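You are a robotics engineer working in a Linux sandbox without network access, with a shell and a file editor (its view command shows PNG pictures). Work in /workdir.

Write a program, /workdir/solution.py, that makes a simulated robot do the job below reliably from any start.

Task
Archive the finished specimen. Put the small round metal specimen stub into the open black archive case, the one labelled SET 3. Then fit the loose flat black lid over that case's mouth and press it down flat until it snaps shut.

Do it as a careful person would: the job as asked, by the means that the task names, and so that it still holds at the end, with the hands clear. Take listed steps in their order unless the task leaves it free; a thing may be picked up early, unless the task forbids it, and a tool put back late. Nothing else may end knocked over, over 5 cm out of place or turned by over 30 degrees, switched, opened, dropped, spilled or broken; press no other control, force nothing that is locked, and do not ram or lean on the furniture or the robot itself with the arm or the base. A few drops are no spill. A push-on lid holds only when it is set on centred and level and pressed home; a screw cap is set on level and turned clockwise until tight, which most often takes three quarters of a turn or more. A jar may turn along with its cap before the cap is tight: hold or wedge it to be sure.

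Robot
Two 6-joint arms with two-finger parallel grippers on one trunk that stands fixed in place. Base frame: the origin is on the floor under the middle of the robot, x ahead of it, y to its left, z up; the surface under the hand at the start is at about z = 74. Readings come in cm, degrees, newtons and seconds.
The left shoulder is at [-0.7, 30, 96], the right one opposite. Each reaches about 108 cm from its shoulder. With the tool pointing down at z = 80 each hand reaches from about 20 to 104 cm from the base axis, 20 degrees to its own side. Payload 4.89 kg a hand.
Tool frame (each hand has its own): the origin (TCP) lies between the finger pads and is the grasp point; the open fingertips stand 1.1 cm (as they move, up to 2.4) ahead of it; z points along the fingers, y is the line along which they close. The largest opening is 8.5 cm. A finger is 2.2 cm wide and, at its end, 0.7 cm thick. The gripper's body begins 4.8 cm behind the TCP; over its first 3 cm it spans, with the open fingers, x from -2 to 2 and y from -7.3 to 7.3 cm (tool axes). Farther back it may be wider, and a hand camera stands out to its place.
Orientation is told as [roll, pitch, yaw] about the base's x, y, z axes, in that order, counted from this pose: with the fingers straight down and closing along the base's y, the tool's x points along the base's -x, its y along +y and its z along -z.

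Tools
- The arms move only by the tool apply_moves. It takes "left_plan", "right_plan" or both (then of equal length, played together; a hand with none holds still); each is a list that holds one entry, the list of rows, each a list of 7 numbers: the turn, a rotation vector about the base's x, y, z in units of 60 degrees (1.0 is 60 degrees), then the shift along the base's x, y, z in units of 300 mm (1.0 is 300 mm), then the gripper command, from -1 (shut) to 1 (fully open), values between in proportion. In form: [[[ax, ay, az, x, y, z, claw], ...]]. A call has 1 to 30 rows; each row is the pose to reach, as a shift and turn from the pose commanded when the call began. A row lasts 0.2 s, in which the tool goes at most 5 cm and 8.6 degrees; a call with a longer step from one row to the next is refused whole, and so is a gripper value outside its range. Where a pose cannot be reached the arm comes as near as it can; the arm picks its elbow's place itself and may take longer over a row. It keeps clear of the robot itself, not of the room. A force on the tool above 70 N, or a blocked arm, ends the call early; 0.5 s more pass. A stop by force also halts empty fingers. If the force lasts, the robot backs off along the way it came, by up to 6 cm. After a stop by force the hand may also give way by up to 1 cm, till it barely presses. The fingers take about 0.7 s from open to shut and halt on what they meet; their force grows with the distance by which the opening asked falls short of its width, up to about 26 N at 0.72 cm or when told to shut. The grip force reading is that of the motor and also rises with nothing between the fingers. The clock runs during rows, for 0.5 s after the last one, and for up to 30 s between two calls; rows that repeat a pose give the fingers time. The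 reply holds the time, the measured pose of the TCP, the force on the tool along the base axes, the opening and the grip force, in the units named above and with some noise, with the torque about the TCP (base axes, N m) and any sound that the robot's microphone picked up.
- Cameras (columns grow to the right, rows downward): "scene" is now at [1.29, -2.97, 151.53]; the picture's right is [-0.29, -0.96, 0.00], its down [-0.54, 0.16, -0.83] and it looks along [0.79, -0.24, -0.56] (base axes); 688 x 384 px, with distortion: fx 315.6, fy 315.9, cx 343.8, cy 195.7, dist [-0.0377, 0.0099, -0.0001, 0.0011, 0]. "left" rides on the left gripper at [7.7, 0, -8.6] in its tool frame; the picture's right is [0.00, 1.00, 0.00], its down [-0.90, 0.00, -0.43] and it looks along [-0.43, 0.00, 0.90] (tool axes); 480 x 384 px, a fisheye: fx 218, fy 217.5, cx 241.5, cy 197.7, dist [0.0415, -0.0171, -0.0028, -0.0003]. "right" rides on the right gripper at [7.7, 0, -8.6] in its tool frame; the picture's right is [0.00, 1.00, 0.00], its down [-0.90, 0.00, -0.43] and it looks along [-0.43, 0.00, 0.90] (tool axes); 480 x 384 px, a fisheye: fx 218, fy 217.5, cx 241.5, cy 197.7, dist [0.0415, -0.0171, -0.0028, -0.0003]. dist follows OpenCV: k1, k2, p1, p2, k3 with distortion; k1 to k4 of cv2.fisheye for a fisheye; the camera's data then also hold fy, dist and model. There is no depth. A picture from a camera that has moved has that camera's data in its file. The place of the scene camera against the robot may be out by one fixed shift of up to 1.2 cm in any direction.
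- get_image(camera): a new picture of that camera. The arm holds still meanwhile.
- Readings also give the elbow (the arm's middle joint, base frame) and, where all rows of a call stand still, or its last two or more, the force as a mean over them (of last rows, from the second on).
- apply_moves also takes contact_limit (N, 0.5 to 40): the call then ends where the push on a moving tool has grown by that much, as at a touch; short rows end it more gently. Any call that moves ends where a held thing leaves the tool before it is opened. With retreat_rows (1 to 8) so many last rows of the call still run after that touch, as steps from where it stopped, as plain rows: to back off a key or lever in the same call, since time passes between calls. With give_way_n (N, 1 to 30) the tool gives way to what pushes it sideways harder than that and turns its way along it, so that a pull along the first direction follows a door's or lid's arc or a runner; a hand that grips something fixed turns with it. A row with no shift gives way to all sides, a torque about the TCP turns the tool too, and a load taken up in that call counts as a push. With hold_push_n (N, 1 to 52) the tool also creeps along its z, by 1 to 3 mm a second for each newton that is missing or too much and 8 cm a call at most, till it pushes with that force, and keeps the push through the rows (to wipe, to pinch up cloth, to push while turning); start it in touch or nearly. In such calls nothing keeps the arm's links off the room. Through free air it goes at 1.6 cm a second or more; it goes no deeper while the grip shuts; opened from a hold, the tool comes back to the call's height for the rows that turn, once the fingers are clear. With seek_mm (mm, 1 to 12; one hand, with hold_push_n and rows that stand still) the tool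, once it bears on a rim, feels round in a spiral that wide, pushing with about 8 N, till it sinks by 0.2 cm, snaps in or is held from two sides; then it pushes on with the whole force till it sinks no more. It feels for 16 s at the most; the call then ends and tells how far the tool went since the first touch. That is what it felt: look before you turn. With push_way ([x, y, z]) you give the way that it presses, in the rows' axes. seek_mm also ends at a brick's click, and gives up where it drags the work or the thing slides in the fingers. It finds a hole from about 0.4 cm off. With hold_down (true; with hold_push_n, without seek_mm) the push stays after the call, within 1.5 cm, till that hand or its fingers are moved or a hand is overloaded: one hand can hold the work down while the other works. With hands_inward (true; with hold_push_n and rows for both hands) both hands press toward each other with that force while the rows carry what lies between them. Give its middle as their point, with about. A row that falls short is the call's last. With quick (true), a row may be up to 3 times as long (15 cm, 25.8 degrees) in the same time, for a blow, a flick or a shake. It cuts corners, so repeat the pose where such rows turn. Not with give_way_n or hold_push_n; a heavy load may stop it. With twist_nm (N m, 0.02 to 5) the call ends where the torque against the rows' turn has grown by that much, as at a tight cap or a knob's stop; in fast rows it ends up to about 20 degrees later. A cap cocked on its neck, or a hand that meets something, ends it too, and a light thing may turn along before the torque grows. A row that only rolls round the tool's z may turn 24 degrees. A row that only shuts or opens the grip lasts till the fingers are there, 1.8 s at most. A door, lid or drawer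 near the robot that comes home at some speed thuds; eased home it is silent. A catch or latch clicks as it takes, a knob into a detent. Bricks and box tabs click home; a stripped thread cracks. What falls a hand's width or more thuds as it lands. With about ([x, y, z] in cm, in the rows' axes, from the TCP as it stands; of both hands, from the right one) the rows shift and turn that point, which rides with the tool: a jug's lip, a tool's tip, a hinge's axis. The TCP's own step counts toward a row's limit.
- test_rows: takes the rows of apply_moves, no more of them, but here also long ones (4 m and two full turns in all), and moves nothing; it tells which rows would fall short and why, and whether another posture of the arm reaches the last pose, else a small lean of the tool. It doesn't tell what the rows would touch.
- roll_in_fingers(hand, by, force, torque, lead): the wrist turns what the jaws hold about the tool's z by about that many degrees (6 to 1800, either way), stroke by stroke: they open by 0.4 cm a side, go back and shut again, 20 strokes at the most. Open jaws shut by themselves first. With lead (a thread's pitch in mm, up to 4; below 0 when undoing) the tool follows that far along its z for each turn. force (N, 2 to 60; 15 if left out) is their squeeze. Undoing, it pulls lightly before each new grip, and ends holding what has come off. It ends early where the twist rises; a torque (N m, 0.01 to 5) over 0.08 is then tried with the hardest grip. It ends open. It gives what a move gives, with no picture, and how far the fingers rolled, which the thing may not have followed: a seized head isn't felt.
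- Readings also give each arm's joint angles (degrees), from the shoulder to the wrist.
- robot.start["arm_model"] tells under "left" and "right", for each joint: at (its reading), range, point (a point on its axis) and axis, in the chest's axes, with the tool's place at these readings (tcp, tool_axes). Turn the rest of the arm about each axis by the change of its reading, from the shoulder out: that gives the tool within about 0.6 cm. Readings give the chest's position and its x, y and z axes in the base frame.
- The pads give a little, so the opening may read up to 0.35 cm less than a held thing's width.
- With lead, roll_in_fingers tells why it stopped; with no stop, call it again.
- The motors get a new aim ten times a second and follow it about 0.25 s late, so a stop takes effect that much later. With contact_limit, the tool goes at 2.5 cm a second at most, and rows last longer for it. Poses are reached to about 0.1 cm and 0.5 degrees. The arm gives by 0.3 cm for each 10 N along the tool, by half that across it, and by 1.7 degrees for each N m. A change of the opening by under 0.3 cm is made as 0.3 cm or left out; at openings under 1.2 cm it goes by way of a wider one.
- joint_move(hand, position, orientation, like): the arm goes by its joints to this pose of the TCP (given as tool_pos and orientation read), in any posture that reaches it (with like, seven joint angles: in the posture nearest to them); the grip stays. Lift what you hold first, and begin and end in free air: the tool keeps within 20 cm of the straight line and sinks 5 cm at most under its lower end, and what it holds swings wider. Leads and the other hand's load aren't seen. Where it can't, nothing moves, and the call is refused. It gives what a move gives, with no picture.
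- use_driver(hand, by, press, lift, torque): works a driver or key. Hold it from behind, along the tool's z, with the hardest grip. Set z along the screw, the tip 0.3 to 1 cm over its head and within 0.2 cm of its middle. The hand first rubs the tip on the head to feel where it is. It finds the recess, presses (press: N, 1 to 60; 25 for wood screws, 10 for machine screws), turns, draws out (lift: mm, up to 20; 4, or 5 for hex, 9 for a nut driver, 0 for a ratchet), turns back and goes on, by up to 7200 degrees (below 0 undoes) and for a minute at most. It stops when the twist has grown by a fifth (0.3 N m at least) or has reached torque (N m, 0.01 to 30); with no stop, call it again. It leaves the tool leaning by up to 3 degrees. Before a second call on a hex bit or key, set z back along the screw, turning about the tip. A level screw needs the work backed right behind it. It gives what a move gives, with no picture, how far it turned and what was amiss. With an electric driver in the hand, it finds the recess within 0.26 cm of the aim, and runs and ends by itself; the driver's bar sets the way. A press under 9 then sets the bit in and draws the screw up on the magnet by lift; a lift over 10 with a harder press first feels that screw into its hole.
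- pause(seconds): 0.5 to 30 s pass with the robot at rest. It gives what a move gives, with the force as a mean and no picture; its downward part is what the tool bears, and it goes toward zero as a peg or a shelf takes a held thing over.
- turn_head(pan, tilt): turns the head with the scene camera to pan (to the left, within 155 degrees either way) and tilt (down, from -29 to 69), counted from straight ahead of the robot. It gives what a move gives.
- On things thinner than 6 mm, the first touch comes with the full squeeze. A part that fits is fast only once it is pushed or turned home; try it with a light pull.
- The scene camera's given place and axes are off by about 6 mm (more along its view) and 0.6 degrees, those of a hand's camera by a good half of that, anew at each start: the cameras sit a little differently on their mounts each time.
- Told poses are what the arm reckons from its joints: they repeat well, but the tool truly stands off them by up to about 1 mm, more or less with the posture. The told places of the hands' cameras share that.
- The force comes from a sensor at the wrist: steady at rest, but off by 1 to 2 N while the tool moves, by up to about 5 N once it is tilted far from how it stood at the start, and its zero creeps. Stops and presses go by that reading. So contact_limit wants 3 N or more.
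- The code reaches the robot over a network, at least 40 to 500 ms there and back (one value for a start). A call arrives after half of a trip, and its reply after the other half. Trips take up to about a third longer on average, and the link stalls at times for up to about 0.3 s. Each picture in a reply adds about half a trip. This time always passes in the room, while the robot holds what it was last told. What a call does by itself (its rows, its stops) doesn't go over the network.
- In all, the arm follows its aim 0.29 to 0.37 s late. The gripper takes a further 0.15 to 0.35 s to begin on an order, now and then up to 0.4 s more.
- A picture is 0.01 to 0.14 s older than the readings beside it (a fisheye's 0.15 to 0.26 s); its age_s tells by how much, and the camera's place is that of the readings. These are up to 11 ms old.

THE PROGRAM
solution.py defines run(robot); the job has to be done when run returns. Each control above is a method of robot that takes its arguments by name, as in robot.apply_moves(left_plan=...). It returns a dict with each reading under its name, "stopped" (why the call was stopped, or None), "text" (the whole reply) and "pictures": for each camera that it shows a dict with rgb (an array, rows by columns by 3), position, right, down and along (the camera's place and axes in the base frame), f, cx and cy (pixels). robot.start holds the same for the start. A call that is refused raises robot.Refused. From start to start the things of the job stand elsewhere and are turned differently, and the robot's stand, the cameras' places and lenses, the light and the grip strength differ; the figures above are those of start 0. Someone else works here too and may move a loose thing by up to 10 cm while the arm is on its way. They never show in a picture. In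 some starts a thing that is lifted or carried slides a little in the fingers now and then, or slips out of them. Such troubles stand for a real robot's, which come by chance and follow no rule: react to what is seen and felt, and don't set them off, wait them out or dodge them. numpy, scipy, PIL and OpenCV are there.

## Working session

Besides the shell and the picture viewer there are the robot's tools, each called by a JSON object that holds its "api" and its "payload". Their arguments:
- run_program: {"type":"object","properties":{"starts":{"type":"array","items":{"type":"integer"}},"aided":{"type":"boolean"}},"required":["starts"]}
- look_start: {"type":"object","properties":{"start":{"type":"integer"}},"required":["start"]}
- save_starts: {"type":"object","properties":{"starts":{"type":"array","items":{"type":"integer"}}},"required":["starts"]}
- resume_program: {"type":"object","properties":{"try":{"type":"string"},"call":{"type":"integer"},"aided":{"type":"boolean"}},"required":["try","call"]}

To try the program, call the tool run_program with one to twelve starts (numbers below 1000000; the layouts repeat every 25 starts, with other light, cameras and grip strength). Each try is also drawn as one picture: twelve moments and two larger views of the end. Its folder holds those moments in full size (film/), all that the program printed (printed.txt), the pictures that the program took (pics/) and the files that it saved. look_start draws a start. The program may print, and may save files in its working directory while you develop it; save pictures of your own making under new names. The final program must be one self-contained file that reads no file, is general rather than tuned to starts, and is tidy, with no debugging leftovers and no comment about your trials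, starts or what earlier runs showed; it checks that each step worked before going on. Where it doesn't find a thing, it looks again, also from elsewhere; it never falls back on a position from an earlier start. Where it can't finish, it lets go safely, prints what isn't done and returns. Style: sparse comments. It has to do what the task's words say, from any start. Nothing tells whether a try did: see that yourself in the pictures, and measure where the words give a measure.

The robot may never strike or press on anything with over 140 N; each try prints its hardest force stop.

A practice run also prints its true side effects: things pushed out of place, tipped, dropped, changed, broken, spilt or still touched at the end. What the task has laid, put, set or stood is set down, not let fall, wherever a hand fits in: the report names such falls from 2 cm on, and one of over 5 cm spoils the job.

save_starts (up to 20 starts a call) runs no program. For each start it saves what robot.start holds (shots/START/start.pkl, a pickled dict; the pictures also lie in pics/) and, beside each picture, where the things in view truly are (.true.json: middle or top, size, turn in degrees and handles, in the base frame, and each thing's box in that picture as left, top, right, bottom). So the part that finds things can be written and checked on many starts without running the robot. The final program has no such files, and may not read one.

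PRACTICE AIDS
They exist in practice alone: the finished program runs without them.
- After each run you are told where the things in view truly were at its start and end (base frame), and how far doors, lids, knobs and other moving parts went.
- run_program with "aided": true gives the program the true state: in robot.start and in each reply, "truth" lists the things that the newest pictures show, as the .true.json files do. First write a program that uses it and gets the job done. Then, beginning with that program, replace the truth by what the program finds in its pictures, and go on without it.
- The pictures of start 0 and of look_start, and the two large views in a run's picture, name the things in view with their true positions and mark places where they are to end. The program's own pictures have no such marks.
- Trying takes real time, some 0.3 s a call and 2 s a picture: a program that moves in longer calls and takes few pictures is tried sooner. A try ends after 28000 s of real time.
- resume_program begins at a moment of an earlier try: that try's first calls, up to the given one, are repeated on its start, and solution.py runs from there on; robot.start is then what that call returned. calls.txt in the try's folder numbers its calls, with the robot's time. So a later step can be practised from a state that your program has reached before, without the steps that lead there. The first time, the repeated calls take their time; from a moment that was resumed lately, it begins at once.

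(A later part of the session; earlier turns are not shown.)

```bash
cd /workdir/dev; cat p2_model.py; cat spy.py; cat mk.sh; cat ed.py; cat sm.py; cat lg.sh; cat show.py
```

```text
# Fixtures, measured from the bench's front right corner: (low corner, high corner, margin).
FIXTURES = {
    "binder": ((12.5, 33.0, TABLE), (37.5, 40.0, TABLE + 29), 0),
    "shut cases": ((22.5, 14.2, TABLE), (39.5, 29.6, RIM + LID_THICK), 0),
    "stand": ((5.5, 19.0, TABLE), (14.5, 25.0, TABLE + STAND_HEIGHT), 0),
    "duct": ((44.0, -50, 87), (60, 200, 98.5), 0),
    "wall": ((48.5, -200, 0), (60, 200, 250), 0),
    "coater": ((-14, -50, 60), (36, -12.5, 92), 0),
    "chamber": ((18.8, -27.5, 92), (18.8, -27.5, 114), 11.3),
    "chamber handle": ((4.5, -32, 113), (23, -23, 120), 0),
    "post": ((21, -18, 92), (25.5, -14, 110.3), 0),
    "cable foot": ((27.8, -14, 93), (29, -9, 102), 0.5),
    "cable": ((27.2, -14, 102), (29, -6.1, 112), 0.5),
    "cable arch": ((28.3, -25, 112), (29, -9, 117), 0.5),
}

SIDE = {"left": 1.0, "right": -1.0}
SHOULDER = np.array([6.0, 42.0, 96.0])
UPPER_ARM, FOREARM, WRIST_ACROSS, WRIST_AHEAD, WRIST_BACK = 42.5, 39.2, 12.7, 10.0, 24.2


def hand_spheres(width):
    """The gripper, its camera and the last link as rows of (x, y, z, radius) in the tool frame."""
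    half, tip = width / 2, tip_reach(width)
    side = [(x, half + 0.35, tip - 0.4, 0.4) for x in (-0.7, 0.7)]
    side += [(x, half + 0.7, tip - z, 0.7) for x in (-0.45, 0.45) for z in (1.4, 2.6)]
    side += [(0, half + 1.0, tip - 4.2, 1.4), (0, 2.0, -6.5, 2.1), (-4.3, 1.1, -9.8, 1.5), (-4.3, 1.1, -11.5, 1.5)]
    side += list(np.linspace((0, half + 2.2, tip - 5.2, 1.5), (0, 5.0 + 0.2 * half, -6.3 - 0.6 * half, 1.6), 4))
    rows = side + [(x, -y, z, r) for x, y, z, r in side]
    rows += [(8.4, 0, -10.1, 2.4), (5.5, 0, -11.5, 1.6)] + [(0, 0, z, 4.0) for z in (-11.5, -14, -16.5, -19, -23, -26)]
    return np.array(rows)


def arm_spheres(hand, poses, carried):
    """Centres and radii of spheres that cover the arm at each pose, and the reach it has to spare."""
    axes, tcp = tool_axes(poses), poses[:, :3]
    shoulder = SHOULDER * [1, SIDE[hand], 1]
    last = tcp - WRIST_BACK * axes[:, :, 2]
    dx, dy = (last - shoulder)[:, :2].T
    heading = np.arctan2(dy, dx) + SIDE[hand] * np.arcsin(np.minimum(13.3 / np.hypot(dx, dy), 1))
    ahead = np.column_stack([np.cos(heading), np.sin(heading), 0 * heading])
    left = np.cross(UP, ahead)
    link = np.cross(axes[:, :, 2], left)
    middle = last - WRIST_AHEAD * link / np.linalg.norm(link, axis=1, keepdims=True)
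    first = middle + WRIST_ACROSS * SIDE[hand] * left
    out, rise = ((first - shoulder) * ahead).sum(1), first[:, 2] - shoulder[2]
    span = np.hypot(out, rise)
    lift = np.arctan2(rise, out) + np.arccos(np.minimum((UPPER_ARM ** 2 + span ** 2 - FOREARM ** 2) / (2 * UPPER_ARM * span), 1))
    elbow = shoulder + UPPER_ARM * (np.cos(lift)[:, None] * ahead + np.sin(lift)[:, None] * UP)
    covers = ((last, middle, (0.4, 0.8)), (middle, first, (-0.15, 0.15, 0.5, 0.85, 1.16)), (first, elbow, np.arange(0.1, 0.8, 0.1)))
    links = [a + t * (b - a) for a, b, steps in covers for t in steps]
    bulge = [middle + t * (first - middle) + 4.4 * (np.cos(a) * ahead + np.sin(a) * UP)
             for t in (0.75, 1.0, 1.2) for a in np.radians([-90, -60, -30, 0, 30])]
    centres = np.concatenate([tcp[:, None] + carried[:, :3] @ axes.transpose(0, 2, 1), np.stack(links + bulge, 1)], 1)
    return centres, np.concatenate([carried[:, 3], [4.1] * len(links), [3.2] * len(bulge)]), UPPER_ARM + FOREARM - span


def clearance(hand, poses, carried, boxes):
    """The least gap between the arm and the boxes at each pose; negative where it is out of reach."""
    centres, radii, spare = arm_spheres(hand, np.atleast_2d(poses), carried)
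    gaps = np.min([(box_distance(centres, box) - radii).min(1) for box in boxes], 0)
    return np.where(spare > 0.8, gaps, -5.0)


def slab(spot, low, high):
    return spot, (-LENGTH / 2, -WIDTH / 2, low), (LENGTH / 2, WIDTH / 2, high), 0


def walls(spot):
    a, b = LENGTH / 2, WIDTH / 2
    corners = [((-a, y, TABLE), (a, y + WALL, RIM)) for y in (-b, b - WALL)]
    corners += [((x, -b, TABLE), (x + WALL, b, RIM)) for x in (-a, a - WALL)]
    return [(spot, low, high, 0) for low, high in corners]


def between(start, end, count):
    return start + np.linspace(0, 1, count + 1)[1:, None] * (end - start)


def stride(start, end):
    return np.linalg.norm(end[:3] - start[:3]) + 0.15 * np.abs(end[3:] - start[3:]).sum()


def fall_risk(poses, bench):
    """A cost for carrying something high up or near the bench's edges."""
    x, y, z = local(bench, poses[:, :3]).T
    return (0.08 * (z - TABLE) + 0.3 * np.maximum(8 - np.minimum(x, y), 0)).sum()


def route(hand, start, goal, carried, boxes, bench, loaded):
    """Corner poses of a short way to the goal that keeps clear of the boxes, or None."""
    level = max(start[2], goal[2])
    ways = [[goal]]
    for z in [level] + [z for z in (82, 90, 99, 104, 110, 116, 122) if z > level]:
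        up, down = shifted(start, UP * (z - start[2])), shifted(goal, UP * (z - goal[2]))
        ways += [[up, down, goal], [up, np.concatenate([down[:3], up[3:]]), down, goal]]
    ways += [[np.concatenate([point, [level], goal[3:]]), goal] for point in between(start[:2], goal[:2], 5)[:-1]]
    for point in place(bench, lattice([3, 5, 8, 14, 20, 26, 32, 38], np.arange(4, 72, 6), [level])):
        ways += [[np.concatenate([point, angles]), goal] for angles in (start[3:], goal[3:])]
    paths = [np.concatenate([between(a, b, int(stride(a, b)) + 1) for a, b in zip([start] + way, way)]) for way in ways]
    costs = [len(path) + 2 * len(way) + loaded * fall_risk(path, bench) for way, path in zip(ways, paths)]
    need = min(1.0, clearance(hand, np.array([start, goal]), carried, boxes).min() - 0.2)
    best, lowest = None, np.inf
    for i in np.argsort(costs):
        if costs[i] >= lowest:
            break
        gaps = clearance(hand, paths[i], carried, boxes)
        cost = costs[i] + (np.maximum(2.5 - gaps, 0) ** 2).sum()
        if gaps.min() > need and cost < lowest:
            best, lowest = ways[i], cost
    return best


import pickle as _pickle, time as _time, traceback as _tb
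np.set_printoptions(precision=2, suppress=True, linewidth=200)
_LOG = []
def log(*a):
    _LOG.append(' '.join(str(np.round(x, 2)) if isinstance(x, (float, np.floating, np.ndarray)) else str(x) for x in a))
class _Spy:
    def __init__(s, r): s._r = r; s.start = r.start; s.Refused = r.Refused; s.rec = [('start', {}, r.start)]; s.n = 0
    def __getattr__(s, name):
        def f(**kw):
            g = getattr(s._r, name)(**kw); s.n += 1
            s.rec.append((name, kw, g))
            if name == 'get_image': _LOG.append(f'   #{s.n} image {kw["camera"]}')
            else:
                h = 'left' if 'left_plan' in kw else 'right'
                _LOG.append(f'   #{s.n} t{g["time_s"]} {name if name != "apply_moves" else ""} {h[0]} {g[h+"_tool_pos"]} {g[h+"_orientation"]} w{g[h+"_width"]} g{g[h+"_gripper_force"]} F{g[h+"_contact_force"]} {[k for k in kw if "plan" not in k] or ""} {(g["stopped"] or "")[:110]} {g.get("heard") or ""}')
            return g
        return f
_run = run
def run(robot):
    s = _Spy(robot)
    try:
        _run(s)
    except Exception:
        _LOG.append(_tb.format_exc()); raise
    finally:
        open('log.txt', 'w').write('\n'.join(_LOG) + '\n'); _pickle.dump(s.rec, open('rec.pkl', 'wb'))
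cd /workdir/dev; cat p1_vision.py p2_model.py p3_job.py spy.py > ../solution.py; python3 -m py_compile ../solution.py
class F:
    def __init__(s,n): s.n=n; s.s=open(n).read()
    def rep(s,a,b):
        assert s.s.count(a)==1,(s.s.count(a),a)
        s.s=s.s.replace(a,b); s.w()
    def cut(s,a,b,new):
        i=s.s.index(a); j=s.s.index(b,i) if b else len(s.s); s.s=s.s[:i]+new+s.s[j:]; s.w()
    def w(s): open(s.n,'w').write(s.s)
V,M,J=F('p1_vision.py'),F('p2_model.py'),F('p3_job.py')
# one-line summaries of runs: sm.py prefix
import sys,glob,re,pickle,numpy as np
for d in sorted(glob.glob(f'/workdir/runs/{sys.argv[1]}_start*'),key=lambda p:int(p.split('start')[-1])):
    if not glob.glob(d+'/log.txt'): continue
    L=open(d+'/log.txt').read().split('\n'); out=[]; t0=None; dist=0; last=None
    for l in L:
        m=re.match(r'\s+#(\d+) t([\d.]+) (\w*) ([lr]) \[(.*?)\] \[(.*?)\] w([\d.]+) g([\d.-]+)',l)
        if m and m[3]=='':
            p=np.array(eval(m[5])); w=float(m[7]); g=float(m[8]); t=float(m[2])
            if t0 is not None: dist+=np.linalg.norm(p-last)
            if 'left the tool' in l: out.append(f'SLIP#{m[1]} {m[4]} {t-t0:.1f}s {dist:.0f}cm'); t0=None
            elif g>15 and w>1.4:
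                if t0 is None: t0=t; dist=0
            else: t0=None
            last=p
            if 'snap' in l: out.append('snap '+re.search(r'F\[.*?\]',l)[0].split()[-1][:-1])
        if l.startswith('LOST'): out[-1:]=[(out[-1] if out else '')+' '+re.sub(r'\s+',' ',l[5:])]
        if l.startswith('MISHAP') and 'slipped' not in l: out.append('!'+l[7:])
        if l.startswith('seat'): out.append(re.sub(r'\s+',' ',l))
        if l.startswith('Traceback'): out.append('CRASH')
    print(d.split('/')[-1],'; '.join(out))
# lg.sh run [from [to]] : compact log
awk -v a=${2:-0} -v b=${3:-9999} '/^ *#[0-9]/{n=substr($1,2)+0} n>=a&&n<=b' /workdir/runs/$1/log.txt | grep -v ' image \(left\|right\)$XXX' | sed -e 's/, / /g; s/  */ /g; s/the force on the tool changed by as much.*/TOUCH/; s/stopped in row/row/; s/(\(left\|right\) hand)://; s/\[.contact_limit.\]/CL/' | cut -c1-170
import sys,pickle,cv2,numpy as np
# show.py run:call[:cam] ...
ims=[]
for a in sys.argv[1:]:
    a=a.split(':'); r=pickle.load(open(f'/workdir/runs/{a[0]}/rec.pkl','rb'))
    for c in a[1].split(','):
        P=r[int(c)][2]['pictures']; p=P[a[2]] if len(a)>2 else list(P.values())[0]
        im=(255*(p['rgb']/255.)**.6).astype(np.uint8)[...,::-1]; im=cv2.resize(im,(600,480),interpolation=cv2.INTER_CUBIC)
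        cv2.putText(im,f'{a[0]}:{c}',(2,14),0,.5,(0,255,255)); ims.append(im)
n=3 if len(ims)>4 or len(ims)==3 else 2
while len(ims)%n: ims.append(0*ims[0])
cv2.imwrite('/workdir/pics/o.png',np.vstack([np.hstack(ims[i:i+n]) for i in range(0,len(ims),n)]))
```

{"api": "run_program", "payload": {"starts": [0,5,6,10,12,16,20,23]}}

```text
start 0: the program ran to its end; ended at 170 s after 84 calls; force stops 0; side effects: none; picture: runs/024_start0/film.png
truly, at the start (base frame, cm): specimen stub middle [84.7, 21.2, 74.9], turned 99.0 degrees; slide archive case middle [75.0, -17.4, 83.2], turned -90.0 degrees; sputter coater lid middle [62.8, -54.5, 115.4], turned to -0.0 degrees (shut 0.0, open 88.0); sputter coater power switch middle [44.3, -45.0, 88.5], turned to -0.0 degrees (shut 0.0, open 36.0); slide archive case lid middle [75.0, -9.2, 92.7], turned -90.0 degrees; slide archive case lid middle [75.0, -1.0, 92.7], turned -90.0 degrees
truly, at the end (base frame, cm): specimen stub middle [74.8, -16.5, 75.2], turned -25.0 degrees; slide archive case middle [75.0, -17.5, 83.2], turned -90.0 degrees; slide archive case lid middle [75.0, -17.5, 92.7], turned -90.0 degrees; slide archive case lid middle [75.0, -9.2, 92.7], turned -90.0 degrees; sputter coater lid middle [62.8, -54.5, 115.4], turned to -0.0 degrees (shut 0.0, open 88.0); slide archive case lid middle [75.0, -1.0, 92.7], turned -90.0 degrees; sputter coater power switch middle [44.3, -45.0, 88.5], turned to -0.0 degrees (shut 0.0, open 36.0); slide archive case middle [75.0, -9.2, 83.2], turned -90.0 degrees; printed sheet middle [59.0, 37.0, 74.0], its own corners [[49.7, 22.0, 74.1], [71.2, 24.2, 74.0], [68.3, 52.0, 74.0], [46.8, 49.7, 74.0]], 100% lying open; ring binder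 middle [69.0, 9.5, 88.5], turned -90.0 degrees; filament box middle [54.0, -5.0, 75.7], turned 0.0 degrees; slide archive case middle [75.0, -1.0, 83.2], turned -90.0 degrees
truly, parts that move: sputter coater lid turns from 0 (shut) to 88 (open) degrees: -0 at the start, -0 to -0 on the way, -0 at the end; sputter coater power switch turns from 0 (shut) to 36 (open) degrees: -0 at the start, -0 to -0 on the way, -0 at the end; plastic tower top drawer slides from 0 (shut) to 260 (open) mm: 0 at the start, 0 to 0 on the way, 0 at the end; sputter coater pump button slides from 0 (shut) to 3 (open) mm: -0 at the start, -0 to -0 on the way, -0 at the end; sputter coater timer knob turns from 0 (shut) to 180 (open) degrees: 0 at the start, 0 to 0 on the way, 0 at the end
Done: the stub is in the case and the lid has snapped shut.

start 5: the program ran to its end; ended at 281 s after 155 calls; force stops 0; side effects: none; picture: runs/024_start5/film.png
truly, at the start (base frame, cm): specimen stub middle [67.7, 17.4, 74.9], turned -62.0 degrees; slide archive case middle [82.4, -24.1, 83.2], turned 84.0 degrees; sputter coater lid middle [67.8, -54.5, 115.4], turned to -0.0 degrees (shut 0.0, open 88.0); sputter coater power switch middle [49.3, -45.0, 88.5], turned to -0.0 degrees (shut 0.0, open 36.0); ring binder middle [74.0, 9.5, 88.5], turned -90.0 degrees; slide archive case lid middle [80.0, -1.0, 92.7], turned -90.0 degrees; sputter coater timer knob middle [49.7, -57.0, 88.0], turned to 0.0 degrees (shut 0.0, open 180.0); sputter coater pump button middle [41.8, -48.0, 80.7], slid to -0.0 (shut 0.0, open 0.3); slide archive case lid middle [80.0, -9.2, 92.7], turned -90.0 degrees; slide archive case lid middle [59.0, -5.0, 77.8], turned -90.0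 degrees
truly, at the end (base frame, cm): specimen stub middle [76.3, -22.1, 75.2], turned 58.0 degrees; slide archive case middle [82.4, -24.3, 83.2], turned 85.0 degrees; slide archive case lid middle [80.0, -8.9, 92.7], turned -91.0 degrees; sputter coater lid middle [67.8, -54.5, 115.4], turned to -0.0 degrees (shut 0.0, open 88.0); slide archive case lid middle [80.0, -1.0, 92.7], turned -90.0 degrees; sputter coater power switch middle [49.3, -45.0, 88.5], turned to -0.0 degrees (shut 0.0, open 36.0); slide archive case middle [80.0, -8.9, 83.2], turned -91.0 degrees; printed sheet middle [64.0, 37.0, 74.0], its own corners [[54.7, 22.0, 74.1], [76.2, 24.3, 74.0], [73.3, 52.0, 74.0], [51.8, 49.7, 74.0]], 100% lying open; ring binder middle [74.0, 9.5, 88.5], turned -90.0 degrees; filament box middle [59.0, -5.0, 75.7], turned 0.0 degrees; slide archive case middle [80.0, -1.0, 83.2], turned -90.0 degrees
truly, parts that move: sputter coater lid turns from 0 (shut) to 88 (open) degrees: -0 at the start, -0 to -0 on the way, -0 at the end; sputter coater power switch turns from 0 (shut) to 36 (open) degrees: -0 at the start, -0 to -0 on the way, -0 at the end; sputter coater timer knob turns from 0 (shut) to 180 (open) degrees: 0 at the start, 0 to 0 on the way, 0 at the end; sputter coater pump button slides from 0 (shut) to 3 (open) mm: -0 at the start, -0 to -0 on the way, -0 at the end; plastic tower top drawer slides from 0 (shut) to 260 (open) mm: 0 at the start, 0 to 0 on the way, 0 at the end
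Trouble: the lid does not lie square on the case.
Trouble: the lid does not lie square on the case.
Trouble: the lid slipped out of the right hand.
Trouble: the lid is not where it was seen.
Trouble: the hand has no room to take the lid.
Trouble: the hand has no room to take the lid.
Trouble: the hand has no room to take the lid.
Trouble: the hand has no room to take the lid.
Not done: the lid is not fitted.

start 6: the program ran to its end; ended at 178 s after 87 calls; force stops 0; side effects: none; picture: runs/024_start6/film.png
truly, at the start (base frame, cm): specimen stub middle [89.7, 40.0, 74.9], turned -159.0 degrees; slide archive case middle [85.0, -17.4, 83.2], turned -90.0 degrees; sputter coater lid middle [72.8, -54.5, 115.4], turned to -0.0 degrees (shut 0.0, open 88.0); sputter coater power switch middle [54.3, -45.0, 88.5], turned to -0.0 degrees (shut 0.0, open 36.0)
truly, at the end (base frame, cm): specimen stub middle [81.1, -15.5, 75.5], turned 131.0 degrees; slide archive case middle [84.9, -17.3, 83.2], turned -90.0 degrees; slide archive case lid middle [84.9, -17.3, 92.7], turned -90.0 degrees; slide archive case lid middle [85.0, -9.2, 92.7], turned -90.0 degrees; sputter coater lid middle [72.8, -54.5, 115.4], turned to -0.0 degrees (shut 0.0, open 88.0); slide archive case lid middle [85.0, -1.0, 92.7], turned -90.0 degrees; sputter coater power switch middle [54.3, -45.0, 88.5], turned to -0.0 degrees (shut 0.0, open 36.0); slide archive case middle [85.0, -9.2, 83.2], turned -90.0 degrees; printed sheet middle [69.0, 37.0, 74.0], its own corners [[59.7, 22.0, 74.1], [81.2, 24.2, 74.0], [78.3, 52.0, 74.0], [56.8, 49.7, 74.0]], 100% lying open; ring binder middle [79.0, 9.5, 88.5], turned -90.0 degrees; filament box middle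 [64.0, -5.1, 75.7], turned 0.0 degrees; slide archive case middle [85.0, -1.0, 83.2], turned -90.0 degrees
truly, parts that move: sputter coater lid turns from 0 (shut) to 88 (open) degrees: -0 at the start, -0 to -0 on the way, -0 at the end; sputter coater power switch turns from 0 (shut) to 36 (open) degrees: -0 at the start, -0 to -0 on the way, -0 at the end; plastic tower top drawer slides from 0 (shut) to 260 (open) mm: 0 at the start, 0 to 0 on the way, 0 at the end; sputter coater pump button slides from 0 (shut) to 3 (open) mm: -0 at the start, -0 to -0 on the way, -0 at the end; sputter coater timer knob turns from 0 (shut) to 180 (open) degrees: 0 at the start, 0 to 0 on the way, 0 at the end
Done: the stub is in the case and the lid has snapped shut.

start 10: the program ran to its end; ended at 287 s after 128 calls; force stops 0; side effects: none; picture: runs/024_start10/film.png
truly, at the start (base frame, cm): specimen stub middle [74.6, 8.6, 74.9], turned -20.0 degrees; slide archive case middle [79.4, -34.6, 83.2], turned 88.0 degrees; sputter coater power switch middle [54.3, -55.0, 88.5], turned to -0.0 degrees (shut 0.0, open 36.0); sputter coater lid middle [72.8, -64.5, 115.4], turned to -0.0 degrees (shut 0.0, open 88.0); sputter coater pump button middle [46.7, -58.0, 80.7], slid to -0.0 (shut 0.0, open 0.3); sputter coater timer knob middle [54.7, -67.0, 88.0], turned to 0.0 degrees (shut 0.0, open 180.0)
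truly, at the end (base frame, cm): specimen stub middle [87.4, -29.9, 75.2], turned -69.0 degrees; slide archive case middle [79.4, -34.6, 83.2], turned 88.0 degrees; slide archive case lid middle [85.0, -19.2, 92.7], turned -90.0 degrees; sputter coater lid middle [72.8, -64.5, 115.4], turned to -0.0 degrees (shut 0.0, open 88.0); slide archive case lid middle [85.0, -11.0, 92.7], turned -90.0 degrees; sputter coater power switch middle [54.3, -55.0, 88.5], turned to -0.0 degrees (shut 0.0, open 36.0); slide archive case middle [85.0, -19.2, 83.2], turned -90.0 degrees; printed sheet middle [69.0, 27.0, 74.0], its own corners [[59.7, 12.0, 74.1], [81.2, 14.2, 74.0], [78.3, 42.0, 74.0], [56.8, 39.7, 74.0]], 100% lying open; slide archive case lid middle [64.0, -15.1, 77.8], turned -90.0 degrees; ring binder middle [79.0, -0.5, 88.5], turned -90.0 degrees; filament box middle [64.0, -15.0, 75.7], turned 0.0 degrees; slide archive case middle [85.0, -11.0, 83.2], turned -90.0 degrees
truly, parts that move: sputter coater power switch turns from 0 (shut) to 36 (open) degrees: -0 at the start, -0 to -0 on the way, -0 at the end; sputter coater lid turns from 0 (shut) to 88 (open) degrees: -0 at the start, -0 to -0 on the way, -0 at the end; sputter coater pump button slides from 0 (shut) to 3 (open) mm: -0 at the start, -0 to -0 on the way, -0 at the end; sputter coater timer knob turns from 0 (shut) to 180 (open) degrees: 0 at the start, 0 to 0 on the way, 0 at the end; plastic tower top drawer slides from 0 (shut) to 260 (open) mm: 0 at the start, 0 to 0 on the way, 0 at the end
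Trouble: the stub slipped out of the left hand.
Trouble: the stub slipped out of the right hand.
Trouble: the stub slipped out of the right hand.
Trouble: the stub slipped out of the right hand.
Trouble: no hand can get at the stub.
Trouble: no hand can get at the stub.
Trouble: no hand can get at the stub.
Trouble: no hand can get at the stub.
Trouble: no hand can get at the stub.
Trouble: no hand can get at the stub.
Trouble: no hand can get at the stub.
Trouble: no hand can get at the stub.
Not done: the stub is not in the case.
Not done: the lid is not fitted.

start 12: the program ran to its end; ended at 168 s after 86 calls; force stops 0; side effects: none; picture: runs/024_start12/film.png
truly, at the start (base frame, cm): specimen stub middle [80.2, 21.1, 74.9], turned 165.0 degrees; slide archive case middle [63.2, -31.7, 83.2], turned -95.0 degrees; sputter coater lid middle [67.8, -64.5, 115.4], turned to -0.0 degrees (shut 0.0, open 88.0); sputter coater power switch middle [49.3, -55.0, 88.5], turned to -0.0 degrees (shut 0.0, open 36.0); ring binder middle [74.0, -0.5, 88.5], turned -90.0 degrees; slide archive case lid middle [80.0, -19.2, 92.7], turned -90.0 degrees; sputter coater timer knob middle [49.7, -67.0, 88.0], turned to 0.0 degrees (shut 0.0, open 180.0); slide archive case lid middle [80.0, -11.0, 92.7], turned -90.0 degrees; sputter coater pump button middle [41.8, -58.0, 80.7], slid to -0.0 (shut 0.0, open 0.3); slide archive case lid middle [59.0, -15.0, 77.8], turned -90.0 degrees; filament box middle [59.0, -15.0, 75.7], turned 0.0 degrees; slide archive case middle [80.0, -19.2, 83.2], turned -90.0 degrees
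truly, at the end (base frame, cm): specimen stub middle [64.1, -33.1, 75.2], turned 92.0 degrees; slide archive case middle [63.2, -31.6, 83.2], turned -95.0 degrees; slide archive case lid middle [63.2, -31.6, 92.7], turned -95.0 degrees; slide archive case lid middle [80.0, -19.2, 92.7], turned -90.0 degrees; sputter coater lid middle [67.8, -64.5, 115.4], turned to -0.0 degrees (shut 0.0, open 88.0); slide archive case lid middle [80.0, -11.0, 92.7], turned -90.0 degrees; sputter coater power switch middle [49.3, -55.0, 88.5], turned to -0.0 degrees (shut 0.0, open 36.0); slide archive case middle [80.0, -19.2, 83.2], turned -90.0 degrees; printed sheet middle [64.0, 27.0, 74.0], its own corners [[54.7, 12.0, 74.1], [76.2, 14.3, 74.0], [73.3, 42.0, 74.0], [51.8, 39.7, 74.0]], 100% lying open; ring binder middle [74.0, -0.5, 88.5], turned -90.0 degrees; filament box middle [59.0, -15.0, 75.7], turned 0.0 degrees; slide archive case middle [80.0, -11.0, 83.2], turned -90.0 degrees
truly, parts that move: sputter coater lid turns from 0 (shut) to 88 (open) degrees: -0 at the start, -0 to -0 on the way, -0 at the end; sputter coater power switch turns from 0 (shut) to 36 (open) degrees: -0 at the start, -0 to -0 on the way, -0 at the end; sputter coater timer knob turns from 0 (shut) to 180 (open) degrees: 0 at the start, 0 to 0 on the way, 0 at the end; sputter coater pump button slides from 0 (shut) to 3 (open) mm: -0 at the start, -0 to -0 on the way, -0 at the end; sputter coater coat button slides from 0 (shut) to 3 (open) mm: -0 at the start, -0 to -0 on the way, -0 at the end; plastic tower top drawer slides from 0 (shut) to 260 (open) mm: 0 at the start, 0 to 0 on the way, 0 at the end
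Done: the stub is in the case and the lid has snapped shut.

start 16: the program ran to its end; ended at 163 s after 82 calls; force stops 0; side effects: none; picture: runs/024_start16/film.png
truly, at the start (base frame, cm): specimen stub middle [74.5, 22.2, 74.9], turned -175.0 degrees; slide archive case middle [54.5, -28.2, 83.2], turned -116.0 degrees; sputter coater lid middle [62.8, -64.5, 115.4], turned to -0.0 degrees (shut 0.0, open 88.0); sputter coater power switch middle [44.3, -55.0, 88.5], turned to -0.0 degrees (shut 0.0, open 36.0); slide archive case lid middle [75.0, -19.2, 92.7], turned -90.0 degrees
truly, at the end (base frame, cm): specimen stub middle [54.5, -28.2, 75.2], turned -54.0 degrees; slide archive case middle [54.5, -28.1, 83.2], turned -116.0 degrees; slide archive case lid middle [54.5, -28.1, 92.7], turned -116.0 degrees; slide archive case lid middle [75.0, -19.2, 92.7], turned -90.0 degrees; sputter coater lid middle [62.8, -64.5, 115.4], turned to -0.0 degrees (shut 0.0, open 88.0); slide archive case lid middle [75.0, -11.0, 92.7], turned -90.0 degrees; sputter coater power switch middle [44.3, -55.0, 88.5], turned to -0.0 degrees (shut 0.0, open 36.0); slide archive case middle [75.0, -19.2, 83.2], turned -90.0 degrees; printed sheet middle [59.0, 27.0, 74.0], its own corners [[49.7, 12.0, 74.1], [71.2, 14.3, 74.0], [68.3, 42.0, 74.0], [46.8, 39.7, 74.0]], 100% lying open; ring binder middle [69.0, -0.5, 88.5], turned -90.0 degrees; filament box middle [54.0, -15.0, 75.7], turned 0.0 degrees; slide archive case middle [75.0, -11.0, 83.2], turned -90.0 degrees
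truly, parts that move: sputter coater lid turns from 0 (shut) to 88 (open) degrees: -0 at the start, -0 to -0 on the way, -0 at the end; sputter coater power switch turns from 0 (shut) to 36 (open) degrees: -0 at the start, -0 to -0 on the way, -0 at the end; sputter coater pump button slides from 0 (shut) to 3 (open) mm: -0 at the start, -0 to -0 on the way, -0 at the end; sputter coater timer knob turns from 0 (shut) to 180 (open) degrees: 0 at the start, 0 to 0 on the way, 0 at the end; sputter coater coat button slides from 0 (shut) to 3 (open) mm: -0 at the start, -0 to -0 on the way, -0 at the end; plastic tower top drawer slides from 0 (shut) to 260 (open) mm: 0 at the start, 0 to 0 on the way, 0 at the end
Done: the stub is in the case and the lid has snapped shut.

start 20: the program ran to its end; ended at 160 s after 85 calls; force stops 0; side effects: none; picture: runs/024_start20/film.png
truly, at the start (base frame, cm): specimen stub middle [86.0, 41.6, 74.9], turned -100.0 degrees; slide archive case middle [58.4, -19.7, 83.2], turned 130.0 degrees; ring binder middle [74.0, 9.5, 88.5], turned -90.0 degrees; sputter coater power switch middle [49.3, -45.0, 88.5], turned to -0.0 degrees (shut 0.0, open 36.0); sputter coater lid middle [67.8, -54.5, 115.4], turned to -0.0 degrees (shut 0.0, open 88.0)
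truly, at the end (base frame, cm): specimen stub middle [58.5, -20.2, 75.2], turned -154.0 degrees; slide archive case middle [58.3, -19.7, 83.2], turned 130.0 degrees; slide archive case lid middle [58.3, -19.7, 92.7], turned -50.0 degrees; slide archive case lid middle [80.0, -9.2, 92.7], turned -90.0 degrees; sputter coater lid middle [67.8, -54.5, 115.4], turned to -0.0 degrees (shut 0.0, open 88.0); slide archive case lid middle [80.0, -1.0, 92.7], turned -90.0 degrees; sputter coater power switch middle [49.3, -45.0, 88.5], turned to -0.0 degrees (shut 0.0, open 36.0); slide archive case middle [80.0, -9.2, 83.2], turned -90.0 degrees; printed sheet middle [64.0, 37.0, 74.0], its own corners [[54.7, 22.0, 74.1], [76.2, 24.3, 74.0], [73.3, 52.0, 74.0], [51.8, 49.7, 74.0]], 100% lying open; ring binder middle [74.0, 9.5, 88.5], turned -90.0 degrees; filament box middle [59.0, -5.0, 75.7], turned 0.0 degrees; slide archive case middle [80.0, -1.0, 83.2], turned -90.0 degrees
truly, parts that move: sputter coater power switch turns from 0 (shut) to 36 (open) degrees: -0 at the start, -0 to -0 on the way, -0 at the end; sputter coater lid turns from 0 (shut) to 88 (open) degrees: -0 at the start, -0 to -0 on the way, -0 at the end; sputter coater pump button slides from 0 (shut) to 3 (open) mm: -0 at the start, -0 to -0 on the way, -0 at the end; sputter coater timer knob turns from 0 (shut) to 180 (open) degrees: 0 at the start, 0 to 0 on the way, 0 at the end; sputter coater coat button slides from 0 (shut) to 3 (open) mm: -0 at the start, -0 to -0 on the way, -0 at the end; plastic tower top drawer slides from 0 (shut) to 260 (open) mm: 0 at the start, 0 to 0 on the way, 0 at the end
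Done: the stub is in the case and the lid has snapped shut.

start 23: the program ran to its end; ended at 190 s after 85 calls; force stops 0; side effects: none; picture: runs/024_start23/film.png
truly, at the start (base frame, cm): specimen stub middle [84.2, 47.4, 74.9], turned -137.0 degrees; slide archive case middle [68.2, -20.8, 83.2], turned 163.0 degrees; sputter coater lid middle [72.8, -54.5, 115.4], turned to -0.0 degrees (shut 0.0, open 88.0); sputter coater power switch middle [54.3, -45.0, 88.5], turned to -0.0 degrees (shut 0.0, open 36.0); sputter coater timer knob middle [54.7, -57.0, 88.0], turned to 0.0 degrees (shut 0.0, open 180.0); slide archive case lid middle [85.0, -9.2, 92.7], turned -90.0 degrees; sputter coater pump button middle [46.7, -48.0, 80.7], slid to -0.0 (shut 0.0, open 0.3)
truly, at the end (base frame, cm): specimen stub middle [66.3, -19.9, 75.2], turned 36.0 degrees; slide archive case middle [68.1, -20.9, 83.2], turned 163.0 degrees; slide archive case lid middle [68.1, -20.9, 92.7], turned -17.0 degrees; slide archive case lid middle [85.0, -9.2, 92.7], turned -90.0 degrees; sputter coater lid middle [72.8, -54.5, 115.4], turned to -0.0 degrees (shut 0.0, open 88.0); slide archive case lid middle [85.0, -1.0, 92.7], turned -90.0 degrees; sputter coater power switch middle [54.3, -45.0, 88.5], turned to -0.0 degrees (shut 0.0, open 36.0); slide archive case middle [85.0, -9.2, 83.2], turned -90.0 degrees; printed sheet middle [69.0, 37.0, 74.0], its own corners [[59.7, 22.0, 74.1], [81.2, 24.2, 74.0], [78.3, 52.0, 74.0], [56.8, 49.7, 74.0]], 100% lying open; ring binder middle [79.0, 9.5, 88.5], turned -90.0 degrees; filament box middle [64.0, -5.0, 75.7], turned 0.0 degrees; slide archive case middle [85.0, -1.0, 83.2], turned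 -90.0 degrees
truly, parts that move: sputter coater lid turns from 0 (shut) to 88 (open) degrees: -0 at the start, -0 to -0 on the way, -0 at the end; sputter coater power switch turns from 0 (shut) to 36 (open) degrees: -0 at the start, -0 to -0 on the way, -0 at the end; sputter coater timer knob turns from 0 (shut) to 180 (open) degrees: 0 at the start, 0 to 0 on the way, 0 at the end; sputter coater pump button slides from 0 (shut) to 3 (open) mm: -0 at the start, -0 to -0 on the way, -0 at the end; plastic tower top drawer slides from 0 (shut) to 260 (open) mm: 0 at the start, 0 to 0 on the way, 0 at the end; sputter coater coat button slides from 0 (shut) to 3 (open) mm: -0 at the start, -0 to -0 on the way, -0 at the end
Done: the stub is in the case and the lid has snapped shut.
```

```bash
cd /workdir/dev; python3 sm.py 024; bash lg.sh 024_start5 40
```

```text
024_start0 seat [ 0.08 0.02 0.15 0.2 -0.01 -0.27]; snap 34.5
024_start5 seat [ 0.04 -0.08 -0.06 0. 0.07 0.18]; !the lid does not lie square on the case; seat [ 0.04 0.02 -0.01 0. 0.08 -0.02]; !the lid does not lie square on the case; SLIP#116 r 4.5s 12cm lid [ 33.02 9.93 100.85]; !the lid is not where it was seen; !the hand has no room to take the lid; !the hand has no room to take the lid; !the hand has no room to take the lid; !the hand has no room to take the lid
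024_start6 seat [ 0.04 0.06 0.15 0. 0.28 -0.01]; snap 34.3
024_start10 SLIP#28 l 2.8s 14cm stub [ 8.03 45.15 76.58]; SLIP#43 r 5.6s 18cm stub [ 6.53 29.74 80.8 ]; SLIP#91 r 10.8s 41cm stub [13.82 10.71 85.98]; SLIP#107 r 15.1s 34cm stub [23.88 2.73 97.25]; !no hand can get at the stub; !no hand can get at the stub; !no hand can get at the stub; !no hand can get at the stub; !no hand can get at the stub; !no hand can get at the stub; !no hand can get at the stub; !no hand can get at the stub
024_start12 seat [ 0.02 -0.03 0.09 -0.1 0.44 0.04]; snap 33.5
024_start16 seat [ 0.06 -0.02 0.09 0. -0.11 -0.22]; snap 33.2
024_start20 seat [-0.01 0.05 0.09 -0.1 0.14 -0.36]; snap 34.3
024_start23 seat [ 0.02 0. 0.14 -0. 0. -0.09]; snap 35.5
 #40 t86.8 r [56.81 17.57 76.92] [0.2 -20.1 0.0] w5.24 g0.1 F[0.3 0.3 -0.4] CL 
 #41 t88.6 r [56.8 17.58 76.91] [0.2 -20.1 0.0] w2.44 g34.7 F[0.4 0.4 -0.4] 
 #42 t89.8 r [56.87 17.57 78.48] [-0.3 -20.2 -0.3] w2.44 g34.8 F[0.5 0.4 -1.0] 
insertion [ 80.77 -24.55 91.98 12. -8. -96.12]
 #43 t93.0 r [57.19 0.79 82.68] [-0.3 -19.8 -0.3] w2.44 g34.7 F[0.6 0.5 -0.9] 
 #44 t99.0 r [64.22 -18.13 82.73] [0.0 -0.3 -96.1] w2.4 g34.6 F[-0.4 0.1 -0.5] 
 #45 t101.5 r [70.29 -20.25 99.15] [12.1 -7.8 -96.2] w2.4 g35.2 F[-0.3 -0.1 -0.8] 
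 #46 t103.3 r [79.33 -23.37 99.12] [12.1 -7.8 -96.2] w2.4 g35.1 F[0.2 0.5 -0.4] 
 #47 image right
case check [ 82.41 -24.12 92.4 -0. -0. -6.18]
 #48 t106.8 r [80.4 -24.3 93.93] [12.0 -8.2 -95.8] w2.4 g34.5 F[-0.1 0.1 0.2] CL 
 #49 image right
case check [ 82.38 -24.12 92.4 -0. -0. -6.07]
 #50 t109.2 r [80.79 -24.51 91.93] [12.0 -8.2 -96.3] w2.4 g34.9 F[0.5 -0.1 -0.1] CL 
 #51 t110.8 r [80.79 -24.51 91.92] [12.0 -8.2 -96.3] w3.6 g0.0 F[0.4 0.0 0.1] thud
 #52 t112.4 r [79.31 -23.41 99.26] [12.0 -7.7 -95.7] w3.6 g0.0 F[-0.2 -0.2 -0.2] 
 #53 t114.2 r [79.3 -23.41 99.18] [12.0 -7.7 -95.7] w8.48 g0.0 F[0.2 -0.2 0.0] 
 #54 t115.8 r [81.26 -23.08 105.35] [11.9 -7.7 -95.7] w8.48 g0.0 F[0.2 -0.1 -0.5] 
 #55 t121.6 r [85.36 -24.46 105.41] [-0.2 -0.3 -6.5] w8.48 g0.0 F[-0.4 0.1 -0.2] 
 #56 image right
into [ 82.43 -24.18 92.4 -0. -0. -6.08]
 #57 t124.0 r [75.58 -17.0 105.49] [0.0 -0.1 0.5] w8.52 g0.1 F[-0.3 -0.1 -0.1] 
 #58 t127.0 r [60.91 -5.97 85.09] [0.3 0.2 -0.1] w8.48 g0.3 F[-0.2 -0.3 0.1] 
 #59 image right
lid [59.06 -5.03 78.1 -0. -0. 0.09]
grip [ -0.86 0. 1.48 0. -32. 0. ] [7.29 2.65]
 #60 t129.8 r [56.65 -5.08 82.1] [-0.2 -31.9 0.1] w8.48 g0.1 F[0.6 0.0 -0.9] 
 #61 t131.1 r [57.61 -5.04 80.43] [-0.3 -31.8 0.2] w8.48 g0.0 F[0.3 0.5 -0.7] 
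 #62 t132.9 r [58.19 -5.03 79.57] [0.5 -32.3 -0.2] w8.48 g0.1 F[0.9 0.4 -1.1] CL 
 #63 t135.3 r [58.17 -5.03 79.59] [0.4 -32.3 -0.2] w7.2 g34.4 F[0.9 0.8 -1.0] 
 #64 t136.5 r [58.28 -5.0 81.53] [-0.3 -31.9 0.2] w7.2 g34.5 F[0.5 0.2 -1.8] 
 #65 t138.9 r [58.16 -5.02 98.51] [0.4 -31.9 -0.1] w7.2 g34.1 F[0.8 0.4 -1.5] 
 #66 image right
in hand [ 0.23 0. -1.23 0. 28.6 0. ] [-0.05 -0. -1.73 -0. 32.3 0. ]
 #67 t142.4 r [85.23 -9.43 101.91] [-0.2 -28.8 -5.7] w7.2 g33.0 F[0.4 0.4 -1.6] 
 #68 image right
side [ 82.46 -24.21 92.4 -0. 0. -6.19]
 #69 t144.6 r [81.21 -17.17 101.97] [-0.1 -28.8 -5.8] w7.2 g33.7 F[0.5 0.8 -1.3] 
 #70 t146.4 r [81.63 -24.04 97.02] [-0.1 -28.8 -6.2] w7.2 g33.1 F[0.8 0.6 -1.3] 
 #71 image right
in hand [-1.52 -0. -1.05 0. 37.37 0. ] [ 0.23 0. -1.23 0. 28.6 0. ]
 #72 t148.2 r [83.02 -24.19 95.93] [0.0 -37.3 -5.9] w7.2 g33.3 F[0.6 0.7 -1.3] 
 #73 t152.2 r [83.04 -24.32 94.71] [0.0 -37.3 -5.8] w7.2 g32.9 F[0.8 0.3 0.0] CL row 16  TOUCH
 #74 t153.9 pause r [83.04 -24.32 94.7] [0.0 -37.3 -5.9] w7.2 g33.2 F[0.7 0.2 -0.5] ['seconds'] 
seat [ 0.04 -0.08 -0.06 0. 0.07 0.18]
 #75 t155.6 r [83.04 -24.32 94.71] [0.0 -37.3 -5.9] w7.64 g0.0 F[0.6 0.3 -0.6] 
 #76 t157.0 r [81.64 -24.03 97.03] [-0.2 -28.6 -6.1] w7.64 g0.0 F[0.7 0.4 -1.6] 
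 #77 t158.6 r [81.56 -24.04 97.01] [-0.2 -28.6 -6.1] w8.52 g0.0 F[0.6 0.6 -0.8] 
 #78 t161.0 r [81.31 -23.13 102.97] [0.0 0.2 -6.3] w8.52 g0.1 F[-0.3 -0.2 0.0] 
 #79 t162.4 r [83.97 -24.43 103.01] [0.1 -0.2 -5.9] w8.52 g0.1 F[-0.3 -0.1 0.0] 
 #80 image right
lid [ 84.11 -24.41 93. 0. 0. -5.84]
MISHAP the lid does not lie square on the case
 #81 t164.0 r [85.48 -24.5 102.93] [0.1 -0.2 -5.9] w8.52 g0.0 F[-0.9 0.0 -0.2] 
 #82 image right
lid [ 84.04 -24.4 93. -0. 0. -5.77]
grip [ -0.95 0. 1.48 0. -36. 0. ] [1.85 2.65]
 #83 t166.2 r [81.28 -17.09 103.02] [0.0 -0.3 -5.9] w8.52 g0.1 F[-0.3 -0.4 -0.2] 
 #84 t168.8 r [81.38 -24.17 96.93] [0.1 -35.6 -5.8] w8.52 g0.0 F[0.9 0.8 -0.6] 
 #85 t170.0 r [82.47 -24.2 95.24] [-0.3 -36.1 -5.5] w8.52 g0.0 F[0.6 0.4 -0.8] 
 #86 t171.9 r [83.13 -24.31 94.52] [0.3 -36.0 -5.9] w8.52 g0.1 F[0.8 0.5 -0.8] CL 
 #87 t174.5 r [83.12 -24.31 94.53] [0.3 -36.0 -5.9] w7.2 g34.7 F[1.4 0.4 1.7] 
 #88 t175.7 r [83.1 -24.34 96.37] [0.3 -35.9 -5.9] w7.2 g34.8 F[1.0 0.5 -1.9] 
 #89 t176.9 r [83.05 -24.34 98.54] [-0.3 -36.1 -5.5] w7.2 g34.8 F[1.2 0.2 -1.9] 
 #90 image right
in hand [ 0.29 0. -2.07 -0. 35.91 -0. ] [-0.15 -0. -1.78 -0. 36. -0. ]
 #91 t179.2 r [81.26 -17.09 102.48] [-0.3 -36.1 -5.5] w7.2 g34.3 F[0.8 0.4 -1.2] 
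 #92 t180.9 r [84.57 -9.24 102.55] [-0.3 -36.1 -6.0] w7.2 g34.4 F[0.8 0.4 -1.4] 
 #93 image right
side [ 82.42 -24.18 92.4 -0. 0. -5.93]
 #94 t182.8 r [81.2 -11.19 102.5] [0.3 -35.5 -6.4] w7.2 g35.1 F[0.8 0.8 -1.1] 
 #95 t185.0 r [81.01 -24.02 97.59] [-0.2 -35.8 -6.0] w7.2 g32.9 F[1.0 0.5 -1.0] 
 #96 image right
in hand [ 0.17 0. -2.45 0. 41.38 0. ] [ 0.29 0. -2.07 -0. 35.91 -0. ]
 #97 t186.8 r [80.68 -23.98 95.91] [0.2 -41.8 -6.3] w7.2 g33.1 F[1.1 0.7 -1.7] 
 #98 t190.8 r [80.74 -23.98 94.72] [0.0 -41.4 -6.1] w7.2 g32.8 F[1.2 1.0 0.1] CL row 17  TOUCH
 #99 t192.5 pause r [80.74 -23.98 94.72] [0.0 -41.3 -6.1] w7.2 g33.2 F[1.2 0.9 -0.7] ['seconds'] 
seat [ 0.04 0.02 -0.01 0. 0.08 -0.02]
 #100 t194.1 r [80.74 -23.98 94.72] [0.0 -41.3 -6.1] w7.64 g0.1 F[1.3 0.9 -0.5] 
 #101 t195.5 r [80.93 -24.01 97.53] [0.0 -36.0 -6.1] w7.64 g0.1 F[1.0 0.8 -1.3] 
 #102 t197.0 r [80.94 -24.01 97.54] [0.0 -36.0 -6.1] w8.52 g0.1 F[0.9 0.8 -1.3] 
 #103 t198.6 r [81.26 -23.13 102.94] [0.0 -36.0 -6.1] w8.52 g0.0 F[1.2 0.4 -1.1] 
 #104 t201.2 r [83.88 -24.35 103.06] [0.1 0.1 -6.2] w8.52 g0.1 F[-0.3 -0.2 -0.3] 
 #105 image right
lid [ 81.91 -24.1 93. 0. -0. -5.93]
MISHAP the lid does not lie square on the case
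 #106 t202.8 r [83.44 -24.25 102.93] [0.1 0.1 -5.7] w8.52 g0.1 F[-0.3 0.1 0.0] 
 #107 image right
lid [ 81.9 -24.06 93. 0. -0. -5.92]
grip [ -0.86 0. 1.48 0. -32. 0. ] [2.78 2.65]
 #108 t204.8 r [81.2 -17.09 102.98] [0.1 0.0 -5.7] w8.52 g0.1 F[0.1 -0.6 0.3] 
 #109 t207.2 r [79.49 -23.82 97.0] [-0.1 -32.1 -5.8] w8.52 g0.0 F[0.6 0.9 -0.5] 
 #110 t208.6 r [80.51 -23.91 95.32] [-0.1 -32.1 -5.8] w8.52 g0.0 F[0.7 0.7 -0.7] 
 #111 t210.4 r [81.03 -23.99 94.51] [-0.1 -32.0 -5.8] w8.52 g0.0 F[0.9 0.6 -0.7] CL 
 #112 t212.8 r [81.02 -23.98 94.54] [-0.1 -32.1 -5.9] w7.2 g34.7 F[1.2 0.5 1.3] 
 #113 t214.0 r [81.0 -24.01 96.46] [-0.1 -32.0 -5.9] w7.2 g34.6 F[1.0 0.4 -1.6] 
 #114 t215.2 r [81.1 -24.0 98.45] [0.5 -31.9 -6.2] w7.2 g34.9 F[0.7 0.4 -2.0] 
 #115 image right
in hand [ 0.01 -0. -1.79 0. 31.45 -0. ] [-0.07 0. -1.77 0. 32.1 0. ]
 #116 t217.3 r [81.22 -17.1 102.54] [0.3 -31.9 -6.2] w5.48 g2.0 F[0.8 0.5 -0.7] row 4  the held thing left the tool; the commanded pose is now the measured one thud
 #117 t219.0 pause r [81.2 -17.09 102.55] [0.3 -31.9 -6.2] w0.0 g28.8 F[0.9 0.6 -1.0] ['seconds'] 
LOST lid [ 33.02 9.93 100.85]
MISHAP the lid slipped out of the right hand
 #118 t222.1 r [61.21 -5.2 116.02] [0.0 0.1 0.3] w0.0 g28.0 F[0.0 -0.5 0.0] 
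 #119 image right
 #120 t224.9 r [71.25 -20.14 116.01] [0.1 0.2 -0.1] w0.0 g28.3 F[-0.2 0.2 0.1] 
 #121 image right
search lid [ 77.24 -22.13 74.6 0. 0. 75.13] 0.45
 #122 t227.7 r [71.23 -20.13 116.03] [0.1 0.2 -0.2] w8.48 g0.0 F[-0.4 0.0 -0.1] 
 #123 t230.1 r [85.44 -24.49 105.4] [-0.2 -0.3 -5.9] w8.48 g0.1 F[-0.2 -0.1 -0.1] 
 #124 image right
into [ 82.41 -24.34 92.4 -0. -0. -4.85]
 #125 t232.9 r [69.25 -17.2 105.33] [-0.2 -0.4 -5.9] w8.48 g0.1 F[0.2 0.4 0.0] 
 #126 t237.5 r [63.61 -20.66 81.61] [0.2 0.0 75.0] w8.48 g0.1 F[-0.1 -0.2 0.0] 
 #127 image right
lid None
MISHAP the lid is not where it was seen
 #128 t242.3 r [61.15 -5.13 115.99] [0.2 0.0 0.3] w8.48 g0.1 F[-0.7 -0.6 -0.6] 
 #129 image right
 #130 t245.1 r [71.31 -20.18 115.96] [-0.2 -0.1 0.3] w8.48 g0.1 F[-0.4 0.1 -0.1] 
 #131 image right
search lid [ 83.23 -16.12 74.6 0. 0. -7.37] 0.47
 #132 t248.4 r [85.4 -24.56 105.52] [-0.2 0.2 -5.0] w8.48 g0.1 F[0.0 -0.1 -0.3] 
 #133 image right
into [ 82.4 -24.3 92.4 0. -0. -5.01]
 #134 t250.5 r [84.98 -17.22 105.49] [0.0 0.2 -7.7] w8.48 g0.2 F[-0.2 -0.6 -0.1] 
 #135 t252.5 r [84.63 -12.32 95.54] [0.2 -0.1 -7.3] w8.48 g0.0 F[-0.2 0.0 0.0] 
 #136 image right
lid [ 83.1 -18.46 74.6 0. 0. -1.64]
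grip None [-1.94 2.4 ]
MISHAP the hand has no room to take the lid
 #137 t254.9 r [84.86 -14.81 105.48] [0.1 0.1 -4.9] w8.48 g0.1 F[-0.5 -0.4 -0.3] 
 #138 t256.7 r [85.33 -24.53 105.41] [-0.3 0.0 -4.9] w8.48 g0.0 F[-0.4 0.2 -0.1] 
 #139 image right
into [ 82.41 -24.34 92.4 -0. -0. -4.99]
 #140 t258.7 r [80.12 -20.9 105.38] [0.1 -0.1 -1.6] w8.48 g0.1 F[-0.1 0.0 -0.3] 
 #141 t260.5 r [76.6 -18.5 95.59] [0.1 -0.1 -1.6] w8.48 g0.1 F[-0.3 -0.2 -0.1] 
 #142 image right
lid [ 83.18 -16.85 74.6 -0. -0. -4.01]
grip None [-1.6 2.37]
MISHAP the hand has no room to take the lid
 #143 t262.8 r [78.36 -19.76 105.41] [0.0 0.3 -5.1] w8.48 g0.1 F[-0.3 -0.4 -0.1] 
 #144 t264.6 r [85.45 -24.62 105.37] [0.2 -0.2 -5.2] w8.48 g0.2 F[-0.1 0.4 -0.1] 
 #145 image right
into [ 82.38 -24.32 92.4 -0. -0. -5.04]
 #146 t266.8 r [84.76 -15.21 105.36] [-0.5 -0.3 -3.9] w8.48 g0.2 F[-0.1 -0.3 0.0] 
 #147 t268.6 r [84.71 -12.94 95.62] [0.0 0.3 -3.9] w8.48 g0.1 F[0.1 0.3 0.0] 
 #148 image right
lid [ 83.2 -16.78 74.6 -0. 0. -4.52]
grip None [-1.6 2.41]
MISHAP the hand has no room to take the lid
 #149 t270.8 r [84.85 -15.31 105.39] [0.1 -0.2 -4.9] w8.48 g0.1 F[-0.3 0.0 -0.2] 
 #150 t272.6 r [85.44 -24.59 105.48] [0.1 0.3 -5.4] w8.48 g0.2 F[0.1 0.2 -0.1] 
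 #151 image right
into [ 82.37 -24.33 92.4 -0. 0. -5.05]
 #152 t274.9 r [84.77 -15.19 105.41] [0.0 -0.1 -4.3] w8.48 g0.1 F[-0.1 -0.7 -0.1] 
 #153 t276.7 r [84.7 -12.92 95.59] [0.0 -0.1 -4.3] w8.48 g0.0 F[-0.7 0.2 -0.1] 
 #154 image right
lid [ 83.16 -16.8 74.6 0. 0. -4.36]
grip None [-1.6 2.4]
MISHAP the hand has no room to take the lid
 #155 t280.5 r [61.26 -21.19 116.04] [-0.2 0.0 0.1] w8.48 g0.2 F[-0.1 0.1 -0.2] 
```

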